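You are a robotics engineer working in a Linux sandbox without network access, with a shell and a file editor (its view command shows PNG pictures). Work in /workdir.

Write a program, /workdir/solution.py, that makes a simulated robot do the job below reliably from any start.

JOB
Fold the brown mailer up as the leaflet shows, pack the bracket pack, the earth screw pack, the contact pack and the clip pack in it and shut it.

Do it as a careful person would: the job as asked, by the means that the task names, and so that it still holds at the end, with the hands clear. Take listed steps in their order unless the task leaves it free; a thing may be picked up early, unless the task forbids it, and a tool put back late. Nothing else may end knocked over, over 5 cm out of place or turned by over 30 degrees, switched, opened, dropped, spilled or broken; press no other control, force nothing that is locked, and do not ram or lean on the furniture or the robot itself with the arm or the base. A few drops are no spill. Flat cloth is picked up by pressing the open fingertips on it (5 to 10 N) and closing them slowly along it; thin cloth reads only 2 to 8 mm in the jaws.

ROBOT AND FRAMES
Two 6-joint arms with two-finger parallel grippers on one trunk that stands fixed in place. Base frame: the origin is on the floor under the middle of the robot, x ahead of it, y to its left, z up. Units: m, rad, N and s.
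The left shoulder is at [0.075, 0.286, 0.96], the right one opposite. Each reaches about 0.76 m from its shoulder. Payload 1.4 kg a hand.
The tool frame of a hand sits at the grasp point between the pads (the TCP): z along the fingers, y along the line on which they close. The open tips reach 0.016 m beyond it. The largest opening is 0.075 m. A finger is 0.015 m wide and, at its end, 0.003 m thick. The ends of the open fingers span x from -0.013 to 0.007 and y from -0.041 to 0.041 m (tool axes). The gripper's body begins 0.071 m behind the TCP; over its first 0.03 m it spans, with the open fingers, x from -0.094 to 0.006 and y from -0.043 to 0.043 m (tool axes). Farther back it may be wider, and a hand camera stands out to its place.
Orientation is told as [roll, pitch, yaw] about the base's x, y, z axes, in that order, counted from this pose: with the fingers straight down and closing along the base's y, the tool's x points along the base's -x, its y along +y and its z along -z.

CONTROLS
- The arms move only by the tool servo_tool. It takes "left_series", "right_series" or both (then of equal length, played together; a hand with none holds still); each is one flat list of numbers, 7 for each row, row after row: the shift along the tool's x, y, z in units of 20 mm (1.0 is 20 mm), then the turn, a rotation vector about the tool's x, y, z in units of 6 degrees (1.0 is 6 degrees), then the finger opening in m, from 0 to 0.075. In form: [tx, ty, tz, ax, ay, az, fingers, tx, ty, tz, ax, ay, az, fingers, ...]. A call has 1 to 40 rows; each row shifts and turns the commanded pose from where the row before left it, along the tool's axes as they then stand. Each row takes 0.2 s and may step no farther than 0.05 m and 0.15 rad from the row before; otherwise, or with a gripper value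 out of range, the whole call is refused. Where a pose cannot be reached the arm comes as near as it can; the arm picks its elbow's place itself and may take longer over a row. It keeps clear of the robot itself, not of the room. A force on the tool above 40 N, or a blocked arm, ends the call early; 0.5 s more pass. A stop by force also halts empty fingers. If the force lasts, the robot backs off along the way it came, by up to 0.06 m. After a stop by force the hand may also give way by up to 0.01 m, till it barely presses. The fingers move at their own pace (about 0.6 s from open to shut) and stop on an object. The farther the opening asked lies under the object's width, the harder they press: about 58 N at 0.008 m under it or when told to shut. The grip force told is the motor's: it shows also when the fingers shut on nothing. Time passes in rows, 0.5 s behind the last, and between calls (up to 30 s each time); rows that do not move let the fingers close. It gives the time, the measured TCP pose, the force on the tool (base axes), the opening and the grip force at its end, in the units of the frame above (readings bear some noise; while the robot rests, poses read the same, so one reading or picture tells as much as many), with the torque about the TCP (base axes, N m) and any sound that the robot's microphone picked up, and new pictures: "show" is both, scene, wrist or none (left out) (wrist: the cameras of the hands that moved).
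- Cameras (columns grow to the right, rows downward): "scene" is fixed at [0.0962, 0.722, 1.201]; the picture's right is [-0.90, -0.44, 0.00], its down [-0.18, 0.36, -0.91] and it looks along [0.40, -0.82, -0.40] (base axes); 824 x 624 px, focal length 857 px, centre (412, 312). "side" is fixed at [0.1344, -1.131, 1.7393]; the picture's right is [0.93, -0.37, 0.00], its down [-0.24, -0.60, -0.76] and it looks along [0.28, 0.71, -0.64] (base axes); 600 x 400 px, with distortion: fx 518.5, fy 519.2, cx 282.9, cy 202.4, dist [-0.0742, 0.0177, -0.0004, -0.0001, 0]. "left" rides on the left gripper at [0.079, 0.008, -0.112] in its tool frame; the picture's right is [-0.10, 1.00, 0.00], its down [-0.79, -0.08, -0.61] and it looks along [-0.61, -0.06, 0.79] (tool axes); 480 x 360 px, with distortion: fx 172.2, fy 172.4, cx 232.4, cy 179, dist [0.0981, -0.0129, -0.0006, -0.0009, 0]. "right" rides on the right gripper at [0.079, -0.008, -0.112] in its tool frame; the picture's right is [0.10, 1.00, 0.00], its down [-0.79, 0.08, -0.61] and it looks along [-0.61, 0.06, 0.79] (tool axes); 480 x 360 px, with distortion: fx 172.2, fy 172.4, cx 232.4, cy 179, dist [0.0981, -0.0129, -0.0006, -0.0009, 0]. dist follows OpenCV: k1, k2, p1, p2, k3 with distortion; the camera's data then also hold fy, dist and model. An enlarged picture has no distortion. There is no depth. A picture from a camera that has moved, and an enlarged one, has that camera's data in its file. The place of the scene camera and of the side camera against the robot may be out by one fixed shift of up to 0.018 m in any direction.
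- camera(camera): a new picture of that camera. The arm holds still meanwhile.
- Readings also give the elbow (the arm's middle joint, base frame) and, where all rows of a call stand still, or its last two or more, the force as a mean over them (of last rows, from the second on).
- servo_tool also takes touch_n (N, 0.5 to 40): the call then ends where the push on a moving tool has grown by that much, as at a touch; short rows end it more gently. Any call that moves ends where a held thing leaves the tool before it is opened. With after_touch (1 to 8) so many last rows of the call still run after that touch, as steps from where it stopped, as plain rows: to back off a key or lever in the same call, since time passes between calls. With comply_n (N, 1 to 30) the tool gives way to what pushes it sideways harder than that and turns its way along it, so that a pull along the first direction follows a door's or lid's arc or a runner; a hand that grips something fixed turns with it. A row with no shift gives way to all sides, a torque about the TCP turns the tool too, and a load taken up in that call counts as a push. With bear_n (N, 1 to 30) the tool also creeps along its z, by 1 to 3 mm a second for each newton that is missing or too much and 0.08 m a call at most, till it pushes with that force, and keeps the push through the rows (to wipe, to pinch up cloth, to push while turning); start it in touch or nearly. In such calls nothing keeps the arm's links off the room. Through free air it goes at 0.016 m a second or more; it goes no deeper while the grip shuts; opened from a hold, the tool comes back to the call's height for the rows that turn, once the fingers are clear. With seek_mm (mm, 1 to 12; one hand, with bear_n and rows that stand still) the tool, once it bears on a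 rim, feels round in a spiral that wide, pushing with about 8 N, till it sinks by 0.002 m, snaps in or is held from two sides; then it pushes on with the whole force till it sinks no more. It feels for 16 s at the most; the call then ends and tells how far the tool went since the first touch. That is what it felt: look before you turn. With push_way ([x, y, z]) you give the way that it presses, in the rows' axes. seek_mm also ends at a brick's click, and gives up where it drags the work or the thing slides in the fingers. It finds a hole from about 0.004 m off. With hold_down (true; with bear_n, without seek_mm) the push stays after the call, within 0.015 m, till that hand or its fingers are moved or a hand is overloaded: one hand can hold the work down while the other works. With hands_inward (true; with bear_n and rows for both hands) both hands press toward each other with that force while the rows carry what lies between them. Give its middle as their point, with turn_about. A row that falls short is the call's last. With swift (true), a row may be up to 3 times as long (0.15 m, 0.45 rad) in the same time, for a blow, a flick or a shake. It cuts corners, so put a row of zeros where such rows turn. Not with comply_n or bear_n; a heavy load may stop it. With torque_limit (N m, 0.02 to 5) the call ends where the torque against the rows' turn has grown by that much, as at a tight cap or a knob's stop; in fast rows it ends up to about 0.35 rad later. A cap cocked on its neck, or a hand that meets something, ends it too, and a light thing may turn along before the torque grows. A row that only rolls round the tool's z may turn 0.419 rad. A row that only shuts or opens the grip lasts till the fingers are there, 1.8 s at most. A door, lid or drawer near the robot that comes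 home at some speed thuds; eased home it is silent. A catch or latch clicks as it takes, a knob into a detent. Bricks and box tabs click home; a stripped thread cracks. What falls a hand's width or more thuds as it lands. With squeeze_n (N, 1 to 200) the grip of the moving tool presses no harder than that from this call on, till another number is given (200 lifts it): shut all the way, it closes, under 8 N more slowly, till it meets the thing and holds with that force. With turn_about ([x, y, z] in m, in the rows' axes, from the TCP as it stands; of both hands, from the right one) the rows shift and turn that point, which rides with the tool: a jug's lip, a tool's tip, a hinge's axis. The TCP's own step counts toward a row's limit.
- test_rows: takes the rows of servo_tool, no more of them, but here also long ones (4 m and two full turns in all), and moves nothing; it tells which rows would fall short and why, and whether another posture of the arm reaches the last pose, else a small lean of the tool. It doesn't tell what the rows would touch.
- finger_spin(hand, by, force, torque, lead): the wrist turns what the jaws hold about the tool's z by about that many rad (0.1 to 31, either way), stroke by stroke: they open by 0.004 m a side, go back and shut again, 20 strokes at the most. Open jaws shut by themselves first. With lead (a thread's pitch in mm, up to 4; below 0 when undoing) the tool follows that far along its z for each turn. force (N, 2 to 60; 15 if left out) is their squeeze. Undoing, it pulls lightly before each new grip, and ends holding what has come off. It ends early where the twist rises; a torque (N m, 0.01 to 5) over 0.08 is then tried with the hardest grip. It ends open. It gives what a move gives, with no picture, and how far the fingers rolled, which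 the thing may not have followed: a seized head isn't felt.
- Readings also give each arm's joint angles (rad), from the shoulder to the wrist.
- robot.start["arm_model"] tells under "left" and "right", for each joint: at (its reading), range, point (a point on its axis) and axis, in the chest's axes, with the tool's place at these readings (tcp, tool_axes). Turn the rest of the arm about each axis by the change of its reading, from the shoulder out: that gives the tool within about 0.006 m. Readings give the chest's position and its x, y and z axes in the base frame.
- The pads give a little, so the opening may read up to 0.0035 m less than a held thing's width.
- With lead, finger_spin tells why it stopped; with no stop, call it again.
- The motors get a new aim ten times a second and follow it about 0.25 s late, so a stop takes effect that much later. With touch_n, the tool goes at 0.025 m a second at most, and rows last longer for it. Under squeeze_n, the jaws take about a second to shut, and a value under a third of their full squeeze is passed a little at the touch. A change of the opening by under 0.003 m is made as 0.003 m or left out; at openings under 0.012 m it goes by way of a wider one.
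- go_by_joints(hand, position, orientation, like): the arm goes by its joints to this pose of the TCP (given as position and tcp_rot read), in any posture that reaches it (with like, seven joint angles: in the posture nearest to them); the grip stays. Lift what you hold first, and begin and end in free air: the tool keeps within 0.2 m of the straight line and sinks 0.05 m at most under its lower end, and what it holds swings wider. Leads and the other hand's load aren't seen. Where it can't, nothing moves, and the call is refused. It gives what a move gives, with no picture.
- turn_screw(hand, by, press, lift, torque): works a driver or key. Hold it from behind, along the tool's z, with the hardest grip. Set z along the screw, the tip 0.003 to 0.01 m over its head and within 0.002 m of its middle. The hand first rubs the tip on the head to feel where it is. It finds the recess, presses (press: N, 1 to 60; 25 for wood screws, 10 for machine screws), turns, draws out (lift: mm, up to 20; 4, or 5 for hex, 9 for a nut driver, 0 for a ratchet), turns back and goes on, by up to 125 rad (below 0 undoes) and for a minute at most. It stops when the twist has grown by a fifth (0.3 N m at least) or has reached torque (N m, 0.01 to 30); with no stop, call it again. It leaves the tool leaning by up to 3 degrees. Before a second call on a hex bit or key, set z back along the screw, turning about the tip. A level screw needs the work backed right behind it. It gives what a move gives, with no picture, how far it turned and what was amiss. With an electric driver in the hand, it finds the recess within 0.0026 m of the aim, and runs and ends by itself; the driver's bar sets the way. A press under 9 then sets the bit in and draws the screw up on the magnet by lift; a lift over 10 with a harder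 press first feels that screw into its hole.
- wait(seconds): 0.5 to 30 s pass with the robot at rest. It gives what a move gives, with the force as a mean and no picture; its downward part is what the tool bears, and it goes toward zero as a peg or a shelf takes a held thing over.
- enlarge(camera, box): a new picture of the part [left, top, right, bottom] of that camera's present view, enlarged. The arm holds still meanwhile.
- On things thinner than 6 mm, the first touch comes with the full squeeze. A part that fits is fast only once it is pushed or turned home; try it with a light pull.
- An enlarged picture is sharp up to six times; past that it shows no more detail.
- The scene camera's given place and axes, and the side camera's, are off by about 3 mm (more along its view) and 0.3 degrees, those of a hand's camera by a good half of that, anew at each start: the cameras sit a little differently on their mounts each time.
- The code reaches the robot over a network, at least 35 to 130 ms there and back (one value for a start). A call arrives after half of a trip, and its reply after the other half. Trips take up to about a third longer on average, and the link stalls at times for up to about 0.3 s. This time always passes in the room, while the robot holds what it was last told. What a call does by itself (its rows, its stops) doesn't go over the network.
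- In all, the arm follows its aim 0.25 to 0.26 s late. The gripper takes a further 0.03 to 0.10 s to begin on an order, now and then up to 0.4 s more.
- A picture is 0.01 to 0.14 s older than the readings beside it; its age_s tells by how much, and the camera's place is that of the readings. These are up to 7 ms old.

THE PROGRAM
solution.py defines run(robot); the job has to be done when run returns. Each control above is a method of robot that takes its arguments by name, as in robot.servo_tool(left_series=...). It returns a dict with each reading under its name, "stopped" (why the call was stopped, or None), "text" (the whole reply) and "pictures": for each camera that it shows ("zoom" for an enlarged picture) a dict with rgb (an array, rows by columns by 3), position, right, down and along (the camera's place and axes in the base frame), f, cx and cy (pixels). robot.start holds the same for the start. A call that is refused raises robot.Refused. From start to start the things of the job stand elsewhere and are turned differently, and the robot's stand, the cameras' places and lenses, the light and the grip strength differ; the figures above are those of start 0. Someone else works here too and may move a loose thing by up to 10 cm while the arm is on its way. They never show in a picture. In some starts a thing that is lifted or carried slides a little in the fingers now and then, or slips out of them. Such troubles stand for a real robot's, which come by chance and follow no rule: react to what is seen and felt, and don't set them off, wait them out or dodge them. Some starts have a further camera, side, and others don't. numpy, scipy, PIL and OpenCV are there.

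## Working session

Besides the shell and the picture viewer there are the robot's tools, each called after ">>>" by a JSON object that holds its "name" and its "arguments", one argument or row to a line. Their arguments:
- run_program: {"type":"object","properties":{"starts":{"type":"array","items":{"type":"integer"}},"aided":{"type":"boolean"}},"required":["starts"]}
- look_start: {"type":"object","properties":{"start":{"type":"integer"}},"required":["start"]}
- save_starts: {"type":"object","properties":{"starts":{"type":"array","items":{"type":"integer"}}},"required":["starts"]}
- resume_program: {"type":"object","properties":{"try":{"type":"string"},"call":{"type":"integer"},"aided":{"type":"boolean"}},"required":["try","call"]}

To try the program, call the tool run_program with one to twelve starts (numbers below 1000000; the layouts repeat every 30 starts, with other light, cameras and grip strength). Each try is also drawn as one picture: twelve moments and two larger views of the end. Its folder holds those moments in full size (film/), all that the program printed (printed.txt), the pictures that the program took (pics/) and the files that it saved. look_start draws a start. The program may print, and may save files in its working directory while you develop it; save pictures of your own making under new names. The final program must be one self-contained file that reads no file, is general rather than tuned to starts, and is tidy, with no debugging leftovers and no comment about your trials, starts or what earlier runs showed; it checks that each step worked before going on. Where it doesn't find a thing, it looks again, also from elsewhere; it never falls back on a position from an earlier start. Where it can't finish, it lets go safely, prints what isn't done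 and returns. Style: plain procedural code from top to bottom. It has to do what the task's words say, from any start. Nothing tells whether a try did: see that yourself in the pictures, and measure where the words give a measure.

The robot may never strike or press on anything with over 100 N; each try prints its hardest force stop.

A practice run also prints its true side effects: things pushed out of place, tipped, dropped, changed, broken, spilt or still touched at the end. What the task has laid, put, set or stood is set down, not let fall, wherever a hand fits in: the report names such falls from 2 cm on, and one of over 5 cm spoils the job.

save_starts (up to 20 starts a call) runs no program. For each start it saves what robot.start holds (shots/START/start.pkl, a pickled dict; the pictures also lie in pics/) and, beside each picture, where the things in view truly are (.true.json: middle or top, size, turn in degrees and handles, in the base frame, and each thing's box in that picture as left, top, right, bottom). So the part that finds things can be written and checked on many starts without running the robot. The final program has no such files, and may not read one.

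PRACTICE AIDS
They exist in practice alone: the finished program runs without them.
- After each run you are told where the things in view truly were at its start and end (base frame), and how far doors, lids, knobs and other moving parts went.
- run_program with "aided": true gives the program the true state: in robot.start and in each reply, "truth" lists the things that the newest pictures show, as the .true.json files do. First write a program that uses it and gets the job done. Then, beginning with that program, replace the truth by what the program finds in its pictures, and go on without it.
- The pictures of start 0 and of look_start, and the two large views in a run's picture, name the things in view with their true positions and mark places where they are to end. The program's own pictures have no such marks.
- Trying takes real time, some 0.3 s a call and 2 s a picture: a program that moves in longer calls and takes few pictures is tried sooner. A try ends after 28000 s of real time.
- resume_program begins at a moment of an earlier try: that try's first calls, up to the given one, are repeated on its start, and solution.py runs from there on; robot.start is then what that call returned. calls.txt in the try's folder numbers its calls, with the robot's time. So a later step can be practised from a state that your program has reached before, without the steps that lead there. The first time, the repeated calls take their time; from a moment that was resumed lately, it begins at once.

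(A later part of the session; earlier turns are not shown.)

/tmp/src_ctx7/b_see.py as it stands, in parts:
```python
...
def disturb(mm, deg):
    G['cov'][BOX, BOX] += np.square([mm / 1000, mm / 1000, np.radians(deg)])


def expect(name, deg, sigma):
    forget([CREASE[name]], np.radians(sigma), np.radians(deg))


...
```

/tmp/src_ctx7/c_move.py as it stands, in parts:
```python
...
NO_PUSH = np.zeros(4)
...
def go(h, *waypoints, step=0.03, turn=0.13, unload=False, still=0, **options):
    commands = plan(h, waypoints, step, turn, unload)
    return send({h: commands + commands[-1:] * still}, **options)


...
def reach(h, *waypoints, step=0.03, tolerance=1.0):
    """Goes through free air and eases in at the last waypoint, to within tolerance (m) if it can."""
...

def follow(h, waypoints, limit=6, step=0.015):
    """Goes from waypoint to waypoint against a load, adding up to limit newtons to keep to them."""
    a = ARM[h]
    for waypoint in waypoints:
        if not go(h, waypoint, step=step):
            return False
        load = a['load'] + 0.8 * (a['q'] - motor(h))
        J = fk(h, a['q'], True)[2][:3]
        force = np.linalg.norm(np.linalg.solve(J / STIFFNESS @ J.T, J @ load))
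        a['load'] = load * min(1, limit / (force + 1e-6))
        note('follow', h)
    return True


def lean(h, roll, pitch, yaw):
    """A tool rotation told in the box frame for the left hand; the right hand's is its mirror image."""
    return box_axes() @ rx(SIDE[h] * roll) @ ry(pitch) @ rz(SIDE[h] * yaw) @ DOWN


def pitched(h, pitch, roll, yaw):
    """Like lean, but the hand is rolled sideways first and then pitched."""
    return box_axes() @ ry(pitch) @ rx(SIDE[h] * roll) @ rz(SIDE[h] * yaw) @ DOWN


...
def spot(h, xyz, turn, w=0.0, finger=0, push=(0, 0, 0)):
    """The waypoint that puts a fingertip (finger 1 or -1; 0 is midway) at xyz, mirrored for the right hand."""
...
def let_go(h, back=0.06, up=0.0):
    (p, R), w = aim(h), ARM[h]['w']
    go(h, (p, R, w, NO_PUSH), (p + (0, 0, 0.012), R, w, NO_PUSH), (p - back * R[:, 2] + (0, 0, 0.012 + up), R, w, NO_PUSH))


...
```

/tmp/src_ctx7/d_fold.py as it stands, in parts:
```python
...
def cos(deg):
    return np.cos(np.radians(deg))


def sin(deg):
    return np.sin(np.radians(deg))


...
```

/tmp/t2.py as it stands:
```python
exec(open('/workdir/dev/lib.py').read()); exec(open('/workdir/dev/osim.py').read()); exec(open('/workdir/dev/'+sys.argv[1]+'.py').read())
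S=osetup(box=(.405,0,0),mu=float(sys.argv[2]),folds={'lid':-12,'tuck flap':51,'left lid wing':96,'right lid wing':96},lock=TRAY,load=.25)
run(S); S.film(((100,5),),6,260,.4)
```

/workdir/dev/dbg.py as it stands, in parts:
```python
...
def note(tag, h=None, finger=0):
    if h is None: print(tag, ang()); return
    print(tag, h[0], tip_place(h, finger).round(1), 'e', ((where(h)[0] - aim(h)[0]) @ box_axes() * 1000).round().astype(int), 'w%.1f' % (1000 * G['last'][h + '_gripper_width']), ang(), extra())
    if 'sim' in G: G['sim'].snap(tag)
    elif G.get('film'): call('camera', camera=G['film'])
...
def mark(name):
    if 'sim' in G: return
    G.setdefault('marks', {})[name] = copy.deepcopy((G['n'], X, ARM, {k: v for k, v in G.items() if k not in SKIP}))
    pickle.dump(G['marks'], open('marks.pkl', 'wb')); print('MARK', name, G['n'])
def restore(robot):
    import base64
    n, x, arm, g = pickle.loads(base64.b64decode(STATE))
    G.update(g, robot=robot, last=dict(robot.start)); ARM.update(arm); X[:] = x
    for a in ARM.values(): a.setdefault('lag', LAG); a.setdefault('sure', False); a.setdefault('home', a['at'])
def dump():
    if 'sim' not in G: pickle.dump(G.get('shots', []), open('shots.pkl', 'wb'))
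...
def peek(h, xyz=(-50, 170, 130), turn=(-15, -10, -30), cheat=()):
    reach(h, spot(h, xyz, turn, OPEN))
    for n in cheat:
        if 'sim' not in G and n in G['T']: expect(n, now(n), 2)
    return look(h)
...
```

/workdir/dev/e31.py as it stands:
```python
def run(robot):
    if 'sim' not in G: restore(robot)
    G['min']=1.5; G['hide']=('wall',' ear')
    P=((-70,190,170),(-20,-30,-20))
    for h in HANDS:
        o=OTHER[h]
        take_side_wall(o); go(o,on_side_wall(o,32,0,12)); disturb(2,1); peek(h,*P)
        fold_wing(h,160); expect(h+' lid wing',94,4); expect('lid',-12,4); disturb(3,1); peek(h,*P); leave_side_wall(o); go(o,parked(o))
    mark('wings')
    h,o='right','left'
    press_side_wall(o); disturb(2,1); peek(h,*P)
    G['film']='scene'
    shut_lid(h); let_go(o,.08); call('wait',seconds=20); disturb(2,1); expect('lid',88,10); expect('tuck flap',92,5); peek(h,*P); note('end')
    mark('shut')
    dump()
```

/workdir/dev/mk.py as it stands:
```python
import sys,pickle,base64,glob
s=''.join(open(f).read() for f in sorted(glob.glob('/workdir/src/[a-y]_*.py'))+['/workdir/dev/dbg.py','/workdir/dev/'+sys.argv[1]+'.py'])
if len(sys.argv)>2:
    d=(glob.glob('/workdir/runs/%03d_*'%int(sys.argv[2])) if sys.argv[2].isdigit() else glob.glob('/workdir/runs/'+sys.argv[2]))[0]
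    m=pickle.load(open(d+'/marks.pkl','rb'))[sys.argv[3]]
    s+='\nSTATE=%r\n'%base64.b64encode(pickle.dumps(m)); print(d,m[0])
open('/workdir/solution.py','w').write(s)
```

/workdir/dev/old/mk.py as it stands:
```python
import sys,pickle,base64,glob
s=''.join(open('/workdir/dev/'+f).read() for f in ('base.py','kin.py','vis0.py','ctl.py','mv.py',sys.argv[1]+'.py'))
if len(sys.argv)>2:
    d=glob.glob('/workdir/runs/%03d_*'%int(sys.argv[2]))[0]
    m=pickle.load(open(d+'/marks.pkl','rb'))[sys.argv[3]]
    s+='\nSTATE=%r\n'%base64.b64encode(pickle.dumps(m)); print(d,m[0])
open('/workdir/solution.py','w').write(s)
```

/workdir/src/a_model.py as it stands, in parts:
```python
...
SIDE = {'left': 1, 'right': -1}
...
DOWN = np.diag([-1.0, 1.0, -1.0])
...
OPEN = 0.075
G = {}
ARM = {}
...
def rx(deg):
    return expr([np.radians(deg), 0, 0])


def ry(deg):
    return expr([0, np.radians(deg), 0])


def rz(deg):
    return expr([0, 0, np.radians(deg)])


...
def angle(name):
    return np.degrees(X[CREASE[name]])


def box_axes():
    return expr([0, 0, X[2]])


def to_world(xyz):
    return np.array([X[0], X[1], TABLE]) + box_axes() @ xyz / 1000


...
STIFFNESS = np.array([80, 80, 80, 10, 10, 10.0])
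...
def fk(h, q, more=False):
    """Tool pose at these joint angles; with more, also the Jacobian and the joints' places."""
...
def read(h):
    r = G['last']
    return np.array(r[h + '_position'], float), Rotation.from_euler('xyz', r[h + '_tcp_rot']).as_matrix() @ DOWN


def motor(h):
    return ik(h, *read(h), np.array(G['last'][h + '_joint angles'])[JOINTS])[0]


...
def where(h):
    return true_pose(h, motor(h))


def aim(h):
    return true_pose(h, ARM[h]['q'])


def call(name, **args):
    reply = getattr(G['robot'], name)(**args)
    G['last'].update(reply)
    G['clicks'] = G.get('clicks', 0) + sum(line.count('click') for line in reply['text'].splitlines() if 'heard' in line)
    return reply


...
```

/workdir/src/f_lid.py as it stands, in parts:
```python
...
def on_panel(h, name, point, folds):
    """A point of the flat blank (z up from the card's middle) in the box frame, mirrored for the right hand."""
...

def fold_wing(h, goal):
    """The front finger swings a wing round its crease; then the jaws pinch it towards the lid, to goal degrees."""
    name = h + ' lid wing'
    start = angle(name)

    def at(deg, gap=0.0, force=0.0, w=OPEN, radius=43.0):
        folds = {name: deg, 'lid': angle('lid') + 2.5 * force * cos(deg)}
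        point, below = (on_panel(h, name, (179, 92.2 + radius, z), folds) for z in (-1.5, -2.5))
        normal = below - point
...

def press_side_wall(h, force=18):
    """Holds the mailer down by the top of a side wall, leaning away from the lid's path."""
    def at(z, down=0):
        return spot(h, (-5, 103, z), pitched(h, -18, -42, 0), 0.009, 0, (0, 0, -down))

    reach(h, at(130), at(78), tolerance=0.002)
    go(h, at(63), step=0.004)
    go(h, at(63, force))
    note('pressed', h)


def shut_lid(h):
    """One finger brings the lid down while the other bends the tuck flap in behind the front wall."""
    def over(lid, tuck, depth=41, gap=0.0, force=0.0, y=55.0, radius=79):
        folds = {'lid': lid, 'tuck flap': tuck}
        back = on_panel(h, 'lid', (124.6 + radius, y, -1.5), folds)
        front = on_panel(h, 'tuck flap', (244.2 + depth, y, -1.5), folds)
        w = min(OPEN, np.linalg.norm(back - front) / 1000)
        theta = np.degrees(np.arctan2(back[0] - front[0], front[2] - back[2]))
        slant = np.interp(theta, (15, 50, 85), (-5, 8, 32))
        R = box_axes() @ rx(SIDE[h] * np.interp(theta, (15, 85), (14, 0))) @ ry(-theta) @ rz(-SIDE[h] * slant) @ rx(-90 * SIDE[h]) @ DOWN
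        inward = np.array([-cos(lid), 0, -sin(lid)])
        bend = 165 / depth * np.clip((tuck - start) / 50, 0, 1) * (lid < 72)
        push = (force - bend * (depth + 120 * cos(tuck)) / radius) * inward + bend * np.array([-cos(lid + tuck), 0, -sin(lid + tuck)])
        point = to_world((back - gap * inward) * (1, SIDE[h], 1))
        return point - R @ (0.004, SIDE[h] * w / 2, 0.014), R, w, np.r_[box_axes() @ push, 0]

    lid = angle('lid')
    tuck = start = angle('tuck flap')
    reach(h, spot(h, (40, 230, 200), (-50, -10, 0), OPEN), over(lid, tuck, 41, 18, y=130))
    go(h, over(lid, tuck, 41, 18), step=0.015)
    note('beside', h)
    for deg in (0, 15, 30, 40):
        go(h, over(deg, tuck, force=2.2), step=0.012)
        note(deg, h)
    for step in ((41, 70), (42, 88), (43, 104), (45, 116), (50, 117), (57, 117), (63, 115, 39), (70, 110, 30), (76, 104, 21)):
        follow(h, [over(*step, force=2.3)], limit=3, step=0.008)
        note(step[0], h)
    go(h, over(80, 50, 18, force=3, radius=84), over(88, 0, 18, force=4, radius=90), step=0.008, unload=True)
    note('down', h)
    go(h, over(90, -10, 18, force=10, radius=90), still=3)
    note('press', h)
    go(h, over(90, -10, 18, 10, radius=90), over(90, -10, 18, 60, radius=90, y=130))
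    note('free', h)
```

```bash
cd /workdir && grep -v follow $(ls -d runs/* | tail -1)/printed.txt | cut -c1-150 | head -32
```

```text
grip r [-20.2  99.7  33.8] e [0 0 0] w8.7 li=-9 | 406 -4 1 a-2 t0 
 look#0 l True 0.80 moved [0.5 1.5 0.3] fwa=88/89 bwa=89/89 li=-10/-9 tfl=51/? lfea=90/? lbea=89/? lowa=91/? lwto=80/80 liwa=100/? rfea=90/90 rbea=90/
behind l [ 88.7 135.8 111.2] e [-1  1 -7] w75.0  | 407 -4 0 a-2 t0 
24 l [ 52.5 134.5 114.9] e [ -1   1 -10] w74.7 llwi=16 | 406 -3 1 a-1 t0 
60 l [ 32.7 115.5 120. ] e [-1  2 -8] w74.7 llwi=54 | 406 -3 2 a-1 t1 
96 l [ 33.7  87.2 129.5] e [ 2  0 -1] w74.9 llwi=100 li=-12 | 406 -4 2 a-2 t1 
132 l [ 49.5  64.3 128.7] e [4 1 0] w75.0 llwi=139 li=-15 | 407 -4 1 a-2 t0 
closing l [ 45.   58.6 125.1] e [ 3  1 -4] w57.3 llwi=140 li=-15 | 407 -4 0 a-2 t0 
pinch l [ 56.3  52.2 123.2] e [ 0 -1 -3] w17.3 llwi=162 li=-10 | 407 -4 0 a-2 t0 
held l [ 56.6  52.1 123.2] e [ 1 -1 -3] w17.2 llwi=162 li=-10 | 407 -4 1 a-2 t0 
done l [ 32.1 154.1 131.7] e [-2  1  1] w75.0 llwi=82 | 407 -4 0 a-2 t0 
 look#1 l True 0.86 moved [-0.5 -0.1 -0.2] fwa=88/89 bwa=89/89 li=-13/-13 tfl=51/? lfea=90/? lbea=89/? lowa=91/? lwto=80/80 liwa=100/? llwi=94/? rfea=
grip l [-20.2  98.8  34.2] e [ 0 -1  0] w8.7 llwi=82 li=-13 | 407 -5 1 a-2 t0 
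 look#2 r True 0.79 moved [-1.5  1.7  0.5] fwa=88/89 bwa=89/89 li=-13/-13 tfl=51/? lfea=90/? lbea=89/90 lowa=91/90 lwto=80/81 liwa=100/100 llwi=93/82 
behind r [ 93.7 135.8 115.6] e [ 1 -1 -1] w74.6 llwi=82 | 407 -5 0 a-2 t0 
24 r [ 53.4 133.3 113.7] e [ -3  -1 -11] w74.4 llwi=82 rlwi=16 | 406 -5 2 a-3 t1 
60 r [ 33.8 115.9 118.1] e [ -3  -2 -12] w74.4 llwi=82 rlwi=53 | 406 -5 2 a-3 t1 
96 r [ 36.   87.5 130.3] e [ 1  0 -1] w74.6 li=-13 rlwi=99 | 406 -5 2 a-3 t1 
132 r [ 53.2  64.6 130.4] e [ 4 -2  1] w74.7 li=-16 rlwi=139 tfl=51 | 407 -5 2 a-2 t1 
closing r [ 45.5  59.7 120.7] e [  1  -2 -10] w60.1 li=-15 rlwi=140 | 407 -5 1 a-2 t0 
pinch r [ 58.7  53.5 119.2] e [ 0 -1 -8] w16.8 li=-12 rlwi=162 tfl=51 | 407 -5 1 a-2 t0 
held r [ 58.9  53.5 119.2] e [ 0 -1 -8] w16.8 li=-12 rlwi=162 tfl=51 | 407 -5 1 a-2 t0 
done r [ 35.9 155.9 125.2] e [-2 -3 -8] w75.0 llwi=82 rlwi=93 | 407 -5 0 a-2 t0 
 look#3 r True 0.84 moved [-1.3  0.3 -0.2] fwa=88/90 bwa=89/90 li=-11/-12 tfl=51/? lfea=90/? lbea=89/90 lowa=91/90 lwto=80/81 liwa=100/100 llwi=92/82 
MARK wings 495
pressed l [ -7.6 104.3  60.6] e [-3  1 -5] w9.9 llwi=82 li=-12 rlwi=93 | 409 -5 0 a-2 t0 
 look#4 r True 0.82 moved [-1.1 -0.  -0.5] fwa=88/90 bwa=89/90 li=-11/-12 tfl=51/? lfea=90/? lbea=89/90 lowa=91/90 lwto=79/92 liwa=100/89 llwi=91/82 r
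beside r [ 91.2  43.4 166.3] e [ -4   2 -10] w75.0 llwi=82 li=-11 rlwi=93 tfl=51 | 409 -5 0 a-2 t0 
0 r [ 51.7  44.6 172.4] e [-4  2 -7] w75.0 llwi=82 rlwi=93 tfl=52 | 409 -5 0 a-2 t0 
15 r [ 23.4  46.9 167.3] e [-2  1 -6] w75.0 llwi=82 li=15 rlwi=93 tfl=52 | 408 -5 0 a-3 t0 
30 r [ -1.4  48.1 156.9] e [ 0  2 -4] w75.0 llwi=84 li=28 rlwi=93 tfl=56 | 408 -6 0 a-3 t0 
40 r [-11.7  49.  149.9] e [6 2 2] w75.0 llwi=86 li=31 rlwi=93 tfl=68 | 407 -6 0 a-3 t0 
```

```bash
cd /workdir && ls runs/047_start20/pics | grep png | tr '\n' ' '; python - <<'E'
import cv2,glob,numpy as np
fs=sorted(glob.glob('/workdir/runs/047_start20/pics/*scene.png'))
ims=[cv2.imread(f)[170:450,150:470] for f in fs]
print(len(ims))
ims=[cv2.resize(ims[i],None,fx=1.25,fy=1.25) for i in (0,4,8,12,14,16,18,20,22,23,24,25) if i<len(ims)]
ims+=[ims[0]*0]*(-len(ims)%4)
cv2.imwrite('/tmp/l.png',np.vstack([np.hstack(ims[i:i+4]) for i in range(0,len(ims),4)]))
E
```

```text
517_left.png 535_left.png 545_right.png 563_right.png 572_right.png 576_scene.png 578_scene.png 580_scene.png 582_scene.png 584_scene.png 586_scene.png 587_scene.png 589_scene.png 590_scene.png 592_scene.png 593_scene.png 595_scene.png 596_scene.png 598_scene.png 599_scene.png 601_scene.png 602_scene.png 604_scene.png 605_scene.png 607_scene.png 608_scene.png 610_scene.png 611_scene.png 613_scene.png 615_scene.png 617_scene.png 621_right.png 26
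```

View /tmp/l.png

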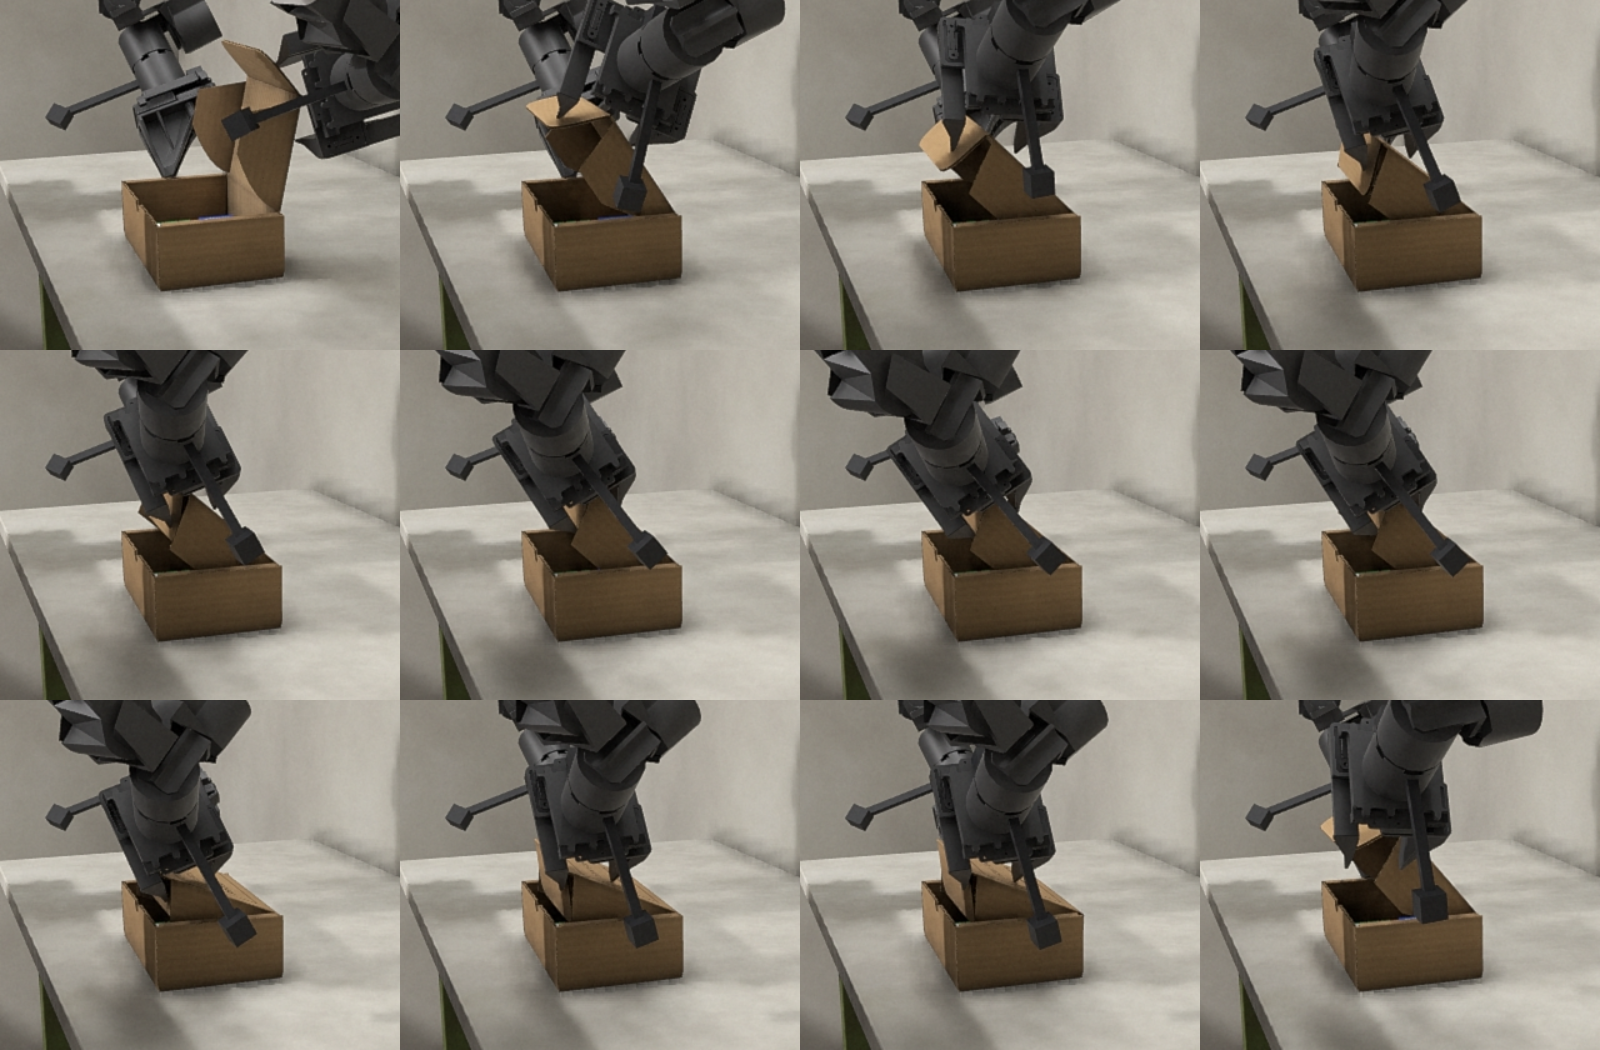

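```bash
cd /workdir && python - <<'E'
s=open('/workdir/src/f_lid.py').read()
a=s.index("def fold_wing(h, goal):"); b=s.index("def press_side_wall")
s=s[:a]+'''def fold_wing(h, goal=166):
    """The front finger swings a wing round its crease, while the jaws close and pinch it towards the lid."""
    name = h + ' lid wing'
    start = angle(name)

    def at(deg, gap=0.0, force=0.0):
        folds = {name: deg, 'lid': angle('lid') + 2.5 * force * cos(deg)}
        point, below = (on_panel(h, name, (193, 133, z), folds) for z in (-1.5, -2.5))
        normal = below - point
        R = rz(SIDE[h] * np.interp(deg, (0, 130), (16, 4))) @ pitched(h, -angle('lid'), -75, -90)
        w = np.interp(deg, (85, 140, 180), (OPEN, 0.034, 0.002))
        return spot(h, point + (gap - 1.2 * force + np.interp(deg, (20, 70), (4, 1.5))) * normal, R, w, -1, -force * normal)

    side = box_axes()[:, 1] * SIDE[h]
    first = at(start, 12)
    reach(h, spot(h, (40, 230, 180), (-45, -10, -60), OPEN), (first[0] + 0.03 * side, *first[1:]), first)
    note('behind', h, -1)
    for part in np.array_split(np.arange(start, goal, 6), 4):
        go(h, *[at(deg, 0, np.interp(deg, (135, 150), (2.2, 0))) for deg in part], step=0.012, squeeze_n=15)
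        note('%.0f' % part[-1], h, -1)
    go(h, at(goal), still=12)
    note('pinch', h, -1)
    go(h, *[at(deg, 2) for deg in np.arange(goal - 5, 125, -5)])
    note('open', h, -1)
    go(h, *[at(deg, 2) for deg in np.arange(125, 86, -5)])
    note('open', h, -1)
    go(h, (aim(h)[0] + 0.06 * side, first[1], OPEN, NO_PUSH))
    note('done', h, -1)
    go(h, spot(h, (40, 230, 180), (-45, -10, -60), OPEN))


'''+s[b:]
open('/workdir/src/f_lid.py','w').write(s)
E
sed -i "s/fold_wing(h,160); expect(h+' lid wing',94,4)/fold_wing(h); expect(h+' lid wing',98,4)/; s/    G\['film'\]='scene'//" dev/e31.py; cd dev; python mk.py e31 46 packed
```

```text
/workdir/runs/046_start20 441
```

>>> {"name": "resume_program", "arguments": {
  "try": "046_start20",
  "call": 441,
  "aided": true
}}

```text
start 20: the program ran to its end; ended at 911 s after 71 calls; force stops 0; side effects: none; picture: runs/048_start20/film.png
truly, at the start (base frame, m): brown mailer middle [0.391, 0.021, 0.741], turned -93.0 degrees; bracket pack middle [0.426, 0.355, 0.752], turned -137.0 degrees; brown mailer inside top [0.395, 0.021, 0.743], turned -93.0 degrees; earth screw pack middle [0.582, 0.207, 0.749], turned -159.0 degrees; contact pack middle [0.422, -0.367, 0.75], turned -88.0 degrees; clip pack middle [0.504, -0.269, 0.749], turned 121.0 degrees; brown mailer left front ear middle [0.306, 0.153, 0.741], turned to -0.0 degrees (shut 90.0, open 0.0); brown mailer front wall middle [0.298, 0.026, 0.741], turned to 0.0 degrees (shut 90.0, open 0.0); brown mailer left outer wall middle [0.398, 0.156, 0.741], turned to 0.0 degrees (shut 90.0, open 0.0); brown mailer right front ear middle [0.293, -0.101, 0.741], turned to -0.0 degrees (shut 90.0, open 0.0); brown mailer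 left wall top middle [0.399, 0.191, 0.741], turned to 0.0 degrees (shut 90.0, open 0.0); brown mailer right outer wall middle [0.384, -0.113, 0.741], turned to 0.0 degrees (shut 90.0, open 0.0); brown mailer right wall top middle [0.383, -0.148, 0.741], turned to 0.0 degrees (shut 90.0, open 0.0); brown mailer left inner wall middle [0.401, 0.225, 0.741], turned to 0.0 degrees (shut 90.0, open 0.0); brown mailer right inner wall middle [0.381, -0.182, 0.741], turned to 0.0 degrees (shut 90.0, open 0.0); brown mailer left back ear middle [0.489, 0.144, 0.741], turned to 0.0 degrees (shut 90.0, open 0.0)
truly, at the end (base frame, m): brown mailer middle [0.408, -0.007, 0.741], turned -92.0 degrees; bracket pack middle [0.44, -0.009, 0.755], turned 86.0 degrees; brown mailer inside top [0.412, -0.007, 0.743], turned -92.0 degrees; earth screw pack middle [0.391, 0.046, 0.752], turned 177.0 degrees; contact pack middle [0.388, -0.01, 0.753], turned -2.0 degrees; clip pack middle [0.387, -0.059, 0.752], turned 178.0 degrees; brown mailer left lid wing middle [0.415, 0.083, 0.837], turned to 93.9 degrees (shut 90.0, open 0.0); brown mailer left wall top middle [0.412, 0.093, 0.804], turned to 92.7 degrees (shut 90.0, open 0.0); brown mailer left outer wall middle [0.412, 0.097, 0.773], turned to 89.6 degrees (shut 90.0, open 0.0); brown mailer left inner wall middle [0.412, 0.089, 0.773], turned to 86.7 degrees (shut 90.0, open 0.0); brown mailer right lid wing middle [0.407, -0.098, 0.837], turned to 91.4 degrees (shut 90.0, open 0.0); brown mailer right wall top middle [0.404, -0.107, 0.805], turned to 81.1 degrees (shut 90.0, open 0.0); brown mailer tuck flap middle [0.366, -0.005, 0.885], turned to 74.9 degrees (shut 90.0, open 0.0); brown mailer lid middle [0.43, -0.008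, 0.851], turned to 38.3 degrees (shut 90.0, open 0.0); brown mailer right outer wall middle [0.403, -0.11, 0.773], turned to 89.6 degrees (shut 90.0, open 0.0); brown mailer right inner wall middle [0.404, -0.103, 0.775], turned to 98.2 degrees (shut 90.0, open 0.0)
truly, parts that move: brown mailer left front ear turns from 90 (shut) to 0 (open) degrees: -0 at the start, -0 to -0 on the way, -0 at the end; brown mailer front wall turns from 90 (shut) to 0 (open) degrees: 0 at the start, 0 to 89.5 on the way, 89.5 at the end; brown mailer left outer wall turns from 90 (shut) to 0 (open) degrees: 0 at the start, 0 to 90.4 on the way, 89.6 at the end; brown mailer right front ear turns from 90 (shut) to 0 (open) degrees: -0 at the start, -0 to -0 on the way, -0 at the end; brown mailer left wall top turns from 90 (shut) to 0 (open) degrees: 0 at the start, 0 to 93.9 on the way, 92.7 at the end; brown mailer right outer wall turns from 90 (shut) to 0 (open) degrees: 0 at the start, 0 to 90.3 on the way, 89.6 at the end; brown mailer right wall top turns from 90 (shut) to 0 (open) degrees: 0 at the start, 0 to 81.1 on the way, 81.1 at the end; brown mailer left inner wall turns from 90 (shut) to 0 (open) degrees: 0 at the start, 0 to 99.8 on the way, 86.7 at the end
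t0 
30 r [ -0.9  47.3 158. ] e [ 1  3 -3] w75.0 llwi=94 li=28 rlwi=93 tfl=54 | 407 -6 0 a-3 t0 
40 r [-16.4  47.8 146.9] e [ 1  3 -1] w75.0 llwi=94 li=38 rlwi=93 tfl=54 | 407 -6 0 a-3 t0 
follow r [-22.6  48.5 137. ] e [-3  3 -3] w69.2 llwi=94 li=42 rlwi=93 tfl=66 | 407 -6 0 a-3 t0 
41 r [-22.6  48.5 137. ] e [-3  3 -3] w69.2 llwi=94 li=42 rlwi=93 tfl=66 | 407 -6 0 a-3 t0 
follow r [-18.8  49.6 134.7] e [-1  1  2] w61.2 llwi=94 li=43 rlwi=93 tfl=83 | 407 -6 0 a-3 t0 
42 r [-18.8  49.6 134.7] e [-1  1  2] w61.2 llwi=94 li=43 rlwi=93 tfl=83 | 407 -6 0 a-3 t0 
follow r [-23.4  50.7 123.1] e [-7  0 -4] w53.0 llwi=94 li=48 rlwi=93 tfl=96 | 407 -6 0 a-3 t0 
43 r [-23.4  50.7 123.1] e [-7  0 -4] w53.0 llwi=94 li=48 rlwi=93 tfl=96 | 407 -6 0 a-3 t0 
follow r [-22.6  50.7 120.5] e [-8  0 -2] w44.9 llwi=94 li=50 rlwi=93 tfl=109 | 407 -6 0 a-3 t0 
45 r [-22.6  50.7 120.5] e [-8  0 -2] w44.9 llwi=94 li=50 rlwi=93 tfl=109 | 407 -6 0 a-3 t0 
follow r [-22.2  51.6 112.8] e [-3 -1 -2] w44.9 llwi=94 li=53 rlwi=93 tfl=116 | 407 -6 0 a-3 t0 
50 r [-22.2  51.6 112.8] e [-3 -1 -2] w44.9 llwi=94 li=53 rlwi=93 tfl=116 | 407 -6 0 a-3 t0 
follow r [-15.9  53.8 110. ] e [ 8 -3  4] w44.9 llwi=94 li=50 rlwi=93 tfl=128 | 407 -6 0 a-3 t0  TIGHT r3:0.57
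57 r [-15.9  53.8 110. ] e [ 8 -3  4] w44.9 llwi=94 li=50 rlwi=93 tfl=128 | 407 -6 0 a-3 t0 
follow r [-13.6  52.9 105.4] e [14 -2  9] w44.9 llwi=94 li=50 rlwi=93 tfl=133 | 407 -6 0 a-3 t0  TIGHT r3:0.52
63 r [-13.6  52.9 105.4] e [14 -2  9] w44.9 llwi=94 li=50 rlwi=93 tfl=133 | 407 -6 0 a-3 t0 
follow r [ -8.8  50.7 106.2] e [23 -1 15] w43.9 llwi=94 li=49 rlwi=92 tfl=135 | 409 -6 0 a-2 t0  TIGHT r3:0.56
70 r [ -8.8  50.7 106.2] e [23 -1 15] w43.9 llwi=94 li=49 rlwi=92 tfl=135 | 409 -6 0 a-2 t0 
follow r [-21.7  48.8  93.3] e [13  2  8] w42.6 llwi=94 li=64 rlwi=91 tfl=132 | 409 -6 0 a-2 t0  TIGHT r3:0.59
76 r [-21.7  48.8  93.3] e [13  2  8] w42.6 llwi=94 li=64 rlwi=91 tfl=132 | 409 -6 0 a-2 t0 
down r [-25.9  48.8  95.4] e [24  2 18] w49.9 llwi=94 li=67 rlwi=91 tfl=118 | 408 -6 0 a-2 t0 
press r [-22.1  50.1  93.9] e [27  1 19] w49.9 llwi=94 li=70 rlwi=91 tfl=118 | 408 -6 0 a-2 t0 
free r [-46.3 124.7 131.3] e [ 4  1 -3] w47.1 llwi=94 li=38 rlwi=91 | 408 -6 0 a-2 t0 
 look#5 r True 0.54 moved [ 0.   1.7 -0.2] fwa=88/? bwa=89/? li=88/38 tfl=92/75 lfea=90/? lbea=89/90 lowa=90/90 lwto=79/93 liwa=100/87 llwi=93/94 rfea=90/? rbea=89/? rowa=90/90 rwto=85/81 riwa=95/? rlwi=99/91
end llwi=94 li=38 rlwi=91 tfl=75 | 408 -7 0 a-2 t0
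MARK shut 512
```

```bash
cd /workdir && grep -v follow $(ls -d runs/* | tail -1)/printed.txt | cut -c1-130 | head -32
```

```text
grip r [-20.3 100.   33.6] e [ 0  0 -1] w8.7 li=-9 | 406 -4 1 a-2 t0 
 look#0 l True 0.82 moved [1.1 2.1 0.3] fwa=88/89 bwa=89/89 li=-10/-9 tfl=51/? lfea=90/? lbea=89/? lowa=91/? lwto=80/80 liwa=100/?
behind l [ 93.6 133.9 128.2] e [ 1  1 -4] w75.0  | 407 -4 0 a-2 t0 
36 l [ 46.9 128.8 128.5] e [ -2   3 -11] w74.7 llwi=24 | 406 -4 2 a-1 t1 
78 l [ 32.9 102.7 135.9] e [-3  2 -8] w74.9 llwi=75 | 406 -4 2 a-1 t1 
120 l [ 47.1  74.6 142. ] e [ 3  3 -1] w49.1 llwi=121 li=-14 tfl=51 | 407 -4 2 a-2 t1 
162 l [ 58.5  57.6 138.4] e [ 0  4 -1] w20.2 llwi=156 li=-11 tfl=51 | 407 -5 1 a-2 t0 
pinch l [ 66.7  56.8 137.5] e [ 3  3 -1] w11.8 llwi=168 li=-11 tfl=51 | 407 -5 1 a-2 t0 
open l [ 37.3  72.  136.8] e [-4  0 -7] w44.1 llwi=121 li=-12 tfl=51 | 407 -5 0 a-2 t0 
open l [ 34.7  97.2 141.5] e [-1  0 -3] w71.5 llwi=94 li=-12 | 407 -5 0 a-2 t0 
done l [ 36.  153.9 141.9] e [-1  2 -3] w74.5 llwi=94 | 407 -5 0 a-2 t0 
 look#1 l True 0.84 moved [-2.2 -0.5 -0.2] fwa=88/89 bwa=89/90 li=-11/-12 tfl=51/? lfea=90/? lbea=89/? lowa=91/? lwto=80/80 liwa=1
grip l [-20.2  98.5  34.8] e [ 0 -2  1] w8.7 llwi=94 li=-12 | 407 -5 1 a-2 t0 
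 look#2 r True 0.84 moved [-2.2  1.8  0.6] fwa=88/89 bwa=89/90 li=-11/-12 tfl=51/? lfea=90/? lbea=89/90 lowa=91/90 lwto=80/81 liwa
behind r [ 95.1 135.2 131. ] e [ 1 -3 -1] w75.0 llwi=94 | 407 -5 0 a-2 t0 
36 r [ 50.7 127.8 130.1] e [ 1 -2 -9] w74.7 llwi=95 rlwi=28 | 405 -6 2 a-4 t1 
78 r [ 34.9 101.1 138.5] e [-2  0 -6] w74.9 llwi=94 li=-10 rlwi=79 | 405 -6 2 a-4 t1 
120 r [ 47.3  73.9 141.5] e [ 3 -2 -2] w50.8 li=-14 rlwi=123 tfl=51 | 406 -6 2 a-3 t1 
162 r [ 56.5  56.3 136.9] e [-3 -2 -3] w21.6 li=-12 rlwi=154 tfl=51 | 407 -5 1 a-3 t1 
pinch r [ 65.5  55.4 135.8] e [ 1 -2 -2] w13.3 li=-12 rlwi=167 tfl=51 | 407 -5 1 a-3 t0 
open r [ 38.4  71.7 137. ] e [-3  1 -7] w44.9 li=-13 rlwi=122 tfl=51 | 407 -5 0 a-3 t0 
open r [ 34.4  96.4 138.9] e [-2  1 -6] w70.9 llwi=94 li=-12 rlwi=93 | 407 -5 0 a-3 t0 
done r [ 36.1 152.3 139.4] e [-2 -1 -6] w74.9 llwi=94 rlwi=93 | 407 -5 0 a-3 t0 
 look#3 r True 0.85 moved [ 0.6 -0.1 -0.2] fwa=88/90 bwa=89/90 li=-11/-12 tfl=50/? lfea=90/? lbea=89/90 lowa=91/90 lwto=80/81 liwa
MARK wings 485
pressed l [ -7.3 104.6  61. ] e [-2  2 -4] w9.6 llwi=94 li=-12 rlwi=93 | 408 -6 0 a-3 t0 
 look#4 r True 0.83 moved [-0.7  0.2 -0.3] fwa=88/90 bwa=89/90 li=-11/-12 tfl=50/? lfea=90/? lbea=89/90 lowa=91/90 lwto=79/91 liwa
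beside r [ 93.4  44.1 169.3] e [-2  1 -7] w74.9 llwi=94 li=-12 rlwi=93 tfl=51 | 408 -6 0 a-3 t0 
0 r [ 53.8  44.6 173.7] e [-2  2 -6] w74.9 llwi=94 rlwi=93 tfl=51 | 408 -6 0 a-3 t0 
15 r [ 25.8  45.8 169.3] e [ 0  3 -5] w74.9 llwi=94 li=14 rlwi=93 tfl=51 | 408 -6 0 a-3 t0 
30 r [ -0.9  47.3 158. ] e [ 1  3 -3] w75.0 llwi=94 li=28 rlwi=93 tfl=54 | 407 -6 0 a-3 t0 
40 r [-16.4  47.8 146.9] e [ 1  3 -1] w75.0 llwi=94 li=38 rlwi=93 tfl=54 | 407 -6 0 a-3 t0 
```

```bash
cd /workdir && python - <<'E'
s=open('/workdir/src/c_move.py').read()
a=s.index("def follow("); b=s.index("def lean(")
s=s[:a]+'''def follow(h, waypoints, limit=6, step=0.015, tries=1):
    """Goes from waypoint to waypoint against a load, adding up to limit newtons to keep to them."""
    a = ARM[h]
    for waypoint in waypoints:
        for _ in range(tries):
            if not go(h, waypoint, step=step):
                return False
            load = a['load'] + 0.7 * (a['q'] - motor(h))
            J = fk(h, a['q'], True)[2][:3]
            force = np.linalg.norm(np.linalg.solve(J / STIFFNESS @ J.T, J @ load))
            a['load'] = load * min(1, limit / (force + 1e-6))
            note('follow %.1f' % force, h)
            if np.linalg.norm(where(h)[0] - aim(h)[0]) < 0.004:
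                break
    return True


'''+s[b:]
open('/workdir/src/c_move.py','w').write(s)
s=open('/workdir/src/f_lid.py').read()
a=s.index("def shut_lid(h):")
s=s[:a]+'''def shut_lid(h):
    """One finger brings the lid down while the other bends the tuck flap in behind the front wall."""
    def on_lid(lid, theta, w, push=(0, 0, 0), gap=0.0, y=55.0, radius=79):
        slant = np.interp(theta, (15, 50, 85), (-5, 8, 32))
        R = box_axes() @ rx(SIDE[h] * np.interp(theta, (15, 85), (14, 0))) @ ry(-theta) @ rz(-SIDE[h] * slant) @ rx(-90 * SIDE[h]) @ DOWN
        point = to_world(on_panel(h, 'lid', (124.6 + radius, y, -1.5 - gap), {'lid': lid}) * (1, SIDE[h], 1))
        return point - R @ (0.004, SIDE[h] * w / 2, 0.014), R, w, np.r_[box_axes() @ push, 0]

    def astride(lid, tuck, force=2.3, **more):
        bend = 2.5 * np.clip((tuck - start) / 50, 0, 1)
        push = -force * np.array([cos(lid), 0, sin(lid)]) - bend * np.array([cos(lid + tuck), 0, sin(lid + tuck)])
        return on_lid(lid, lid + tuck / 2, min(OPEN, 0.082 * cos(tuck / 2) + 0.003 * sin(tuck / 2)), push, **more)

    lid, start = angle('lid'), angle('tuck flap')
    reach(h, spot(h, (40, 230, 200), (-50, -10, 0), OPEN), astride(lid, start, 0, gap=18, y=130))
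    go(h, astride(lid, start, 0, gap=18), step=0.015)
    go(h, *[astride(deg, start) for deg in np.linspace(lid, 38, 6)], step=0.012)
    note('lowered', h)
    steps = (39, 70), (40, 88), (42, 104), (45, 115), (52, 115), (58, 115), (63, 114), (68, 113)
    follow(h, [astride(*step) for step in steps], limit=10, step=0.008, tries=3)
    note('in', h)
    go(h, on_lid(70, 112, 0.056, (-1, 0, -4)), on_lid(72, 98, 0.068, (-1, 0, -5)), still=1, step=0.008, unload=True)
    note('open', h)
    go(h, on_lid(80, 85, 0.068, (-1, 0, -6)), on_lid(90, 80, 0.068, (0, 0, -6)), step=0.008)
    note('down', h)
    go(h, on_lid(90, 80, 0.068, (0, 0, -13)), still=3)
    note('press', h)
    go(h, on_lid(90, 80, 0.068, gap=10), on_lid(90, 80, 0.068, gap=70, y=130))
    note('free', h)
'''
open('/workdir/src/f_lid.py','w').write(s)
E
cat > dev/e30.py <<'E'
def run(robot):
    if 'sim' not in G: restore(robot)
    G['min']=1.5; G['hide']=('wall',' ear','wing')
    h,o='right','left'
    press_side_wall(o); disturb(2,1); peek(h,(-70,190,170),(-20,-30,-20))
    shut_lid(h); let_go(o,.08); call('wait',seconds=20); disturb(2,1); expect('lid',88,10); expect('tuck flap',92,5); peek(h,(-70,190,170),(-20,-30,-20)); note('end')
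    mark('shut')
    dump()
E
python /tmp/t2.py e30 .6 | cut -c1-150; cd dev; python mk.py e30 48 wings
```

```text
pressed l [-15.3  99.6  63.8] e [-10  -3  -1] w9.8 li=-12 tfl=50 | 397 -2 0 a6 t0  :: l.f-1.0>lwt:27
lowered r [-25.3  47.3 153.4] e [-10   3   4] w75.0 li=34 tfl=52 | 374 -19 0 a16 t0  SHORT 49 TIGHT r3:0.35 r4:0.07 :: l.f-1.0>lwt:30 r.f+1.0>tf:5 r.f
follow 2.3 r [-31.7  46.7 143.3] e [-14   4   1] w69.0 li=40 tfl=59 | 374 -19 0 a16 t0  TIGHT r4:0.11 :: r.f+1.0>tf:2 r.f-1.0>lid:2
follow 3.9 r [-26.8  48.2 141.2] e [-10   3  -1] w69.1 li=40 tfl=68 | 375 -19 0 a17 t0  TIGHT r4:0.15 :: r.f+1.0>tf:3
follow 5.1 r [-23.9  49.  140.1] e [-7  2 -2] w69.1 li=40 tfl=72 | 376 -19 0 a17 t0  TIGHT r4:0.15 :: r.f+1.0>tf:3
follow 3.4 r [ -8.9  57.7 135.1] e [ 7 -7  1] w61.2 li=45 tfl=77 | 394 -16 0 a24 t0  :: r.f+1.0>tf:4 r.f-1.0>lid:3
follow 2.9 r [-10.6  57.3 132.1] e [ 5 -6 -2] w61.2 li=47 tfl=76 | 395 -16 0 a24 t0  :: r.f+1.0>tf:3
follow 2.7 r [-11.4  54.9 131.8] e [ 5 -4 -2] w61.1 li=47 tfl=76 | 395 -15 0 a24 t0  :: l.f+1.0>table:3 r.f+1.0>tf:3
follow 2.8 r [-14.6  52.9 126.1] e [ 0 -2 -1] w53.0 li=52 tfl=76 | 398 -11 0 a25 t0  :: l.f+1.0>table:4 r.f+1.0>tf:4 r.f-1.0>lid:1
follow 1.7 r [-11.3  46.2 127.9] e [4 5 6] w46.6 li=53 tfl=76 | 404 -2 0 a26 t0  :: l.f+1.0>table:4 r.f+1.0>tf:3
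follow 1.0 r [-11.9  46.1 127.4] e [3 5 5] w46.6 li=53 tfl=75 | 404 -2 0 a26 t0  :: l.f+1.0>table:4 r.f+1.0>tf:2
follow 1.2 r [-12.1  46.1 127.3] e [3 5 5] w46.6 li=53 tfl=75 | 404 -2 0 a26 t0  :: l.f+1.0>table:4 r.f+1.0>tf:2
follow 1.5 r [-23.6  48.2 113.4] e [-2  3  1] w46.6 li=60 tfl=70 | 404 -2 0 a26 t0  :: l.f+1.0>table:4 r.f+1.0>tf:2
follow 1.5 r [-26.3  50.6 104.2] e [0 0 1] w46.6 li=65 tfl=70 | 405 -2 0 a26 t0  :: l.f+1.0>table:4 r.f+1.0>tf:2
follow 1.4 r [-28.2  51.4  95.9] e [1 0 1] w47.2 li=69 tfl=70 | 406 -2 0 a26 t0  :: l.f+1.0>table:4 r.f+1.0>tf:2
follow 1.2 r [-29.9  51.8  87.8] e [ 2 -1  1] w47.8 li=73 tfl=70 | 406 -2 0 a26 t0  :: l.f+1.0>table:4 r.f+1.0>tf:2
in r [-29.9  51.8  87.8] e [ 2 -1  1] w47.8 li=73 tfl=70 | 406 -2 0 a26 t0  :: 
open r [-54.5  57.3  77.4] e [ -8  -6 -13] w68.0 li=84 tfl=51 | 404 -4 0 a25 t0  :: l.f+1.0>table:4 r.f+1.0>tf:2 r.f-1.0>lid:3
down r [-52.6  56.2  82.2] e [-3 -5  4] w67.7 li=88 tfl=33 | 404 -3 0 a25 t0  :: l.f+1.0>table:4 r.f-1.0>lid:10
press r [-51.8  56.1  80.4] e [-3 -5  3] w67.6 li=89 tfl=22 | 404 -3 0 a25 t0  :: l.f+1.0>table:4 r.f-1.0>lid:15
free r [-47.6 125.5 147.1] e [0 0 0] w68.0 li=53 tfl=24 | 404 -3 0 a25 t0  SHORT 3 TIGHT r4:0.07 r6:0.09 :: l.f+1.0>table:4 r.f-1.0>lid:14
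end li=53 tfl=24 | 408 -8 0 a23 t0
/workdir/runs/048_start20 485
```

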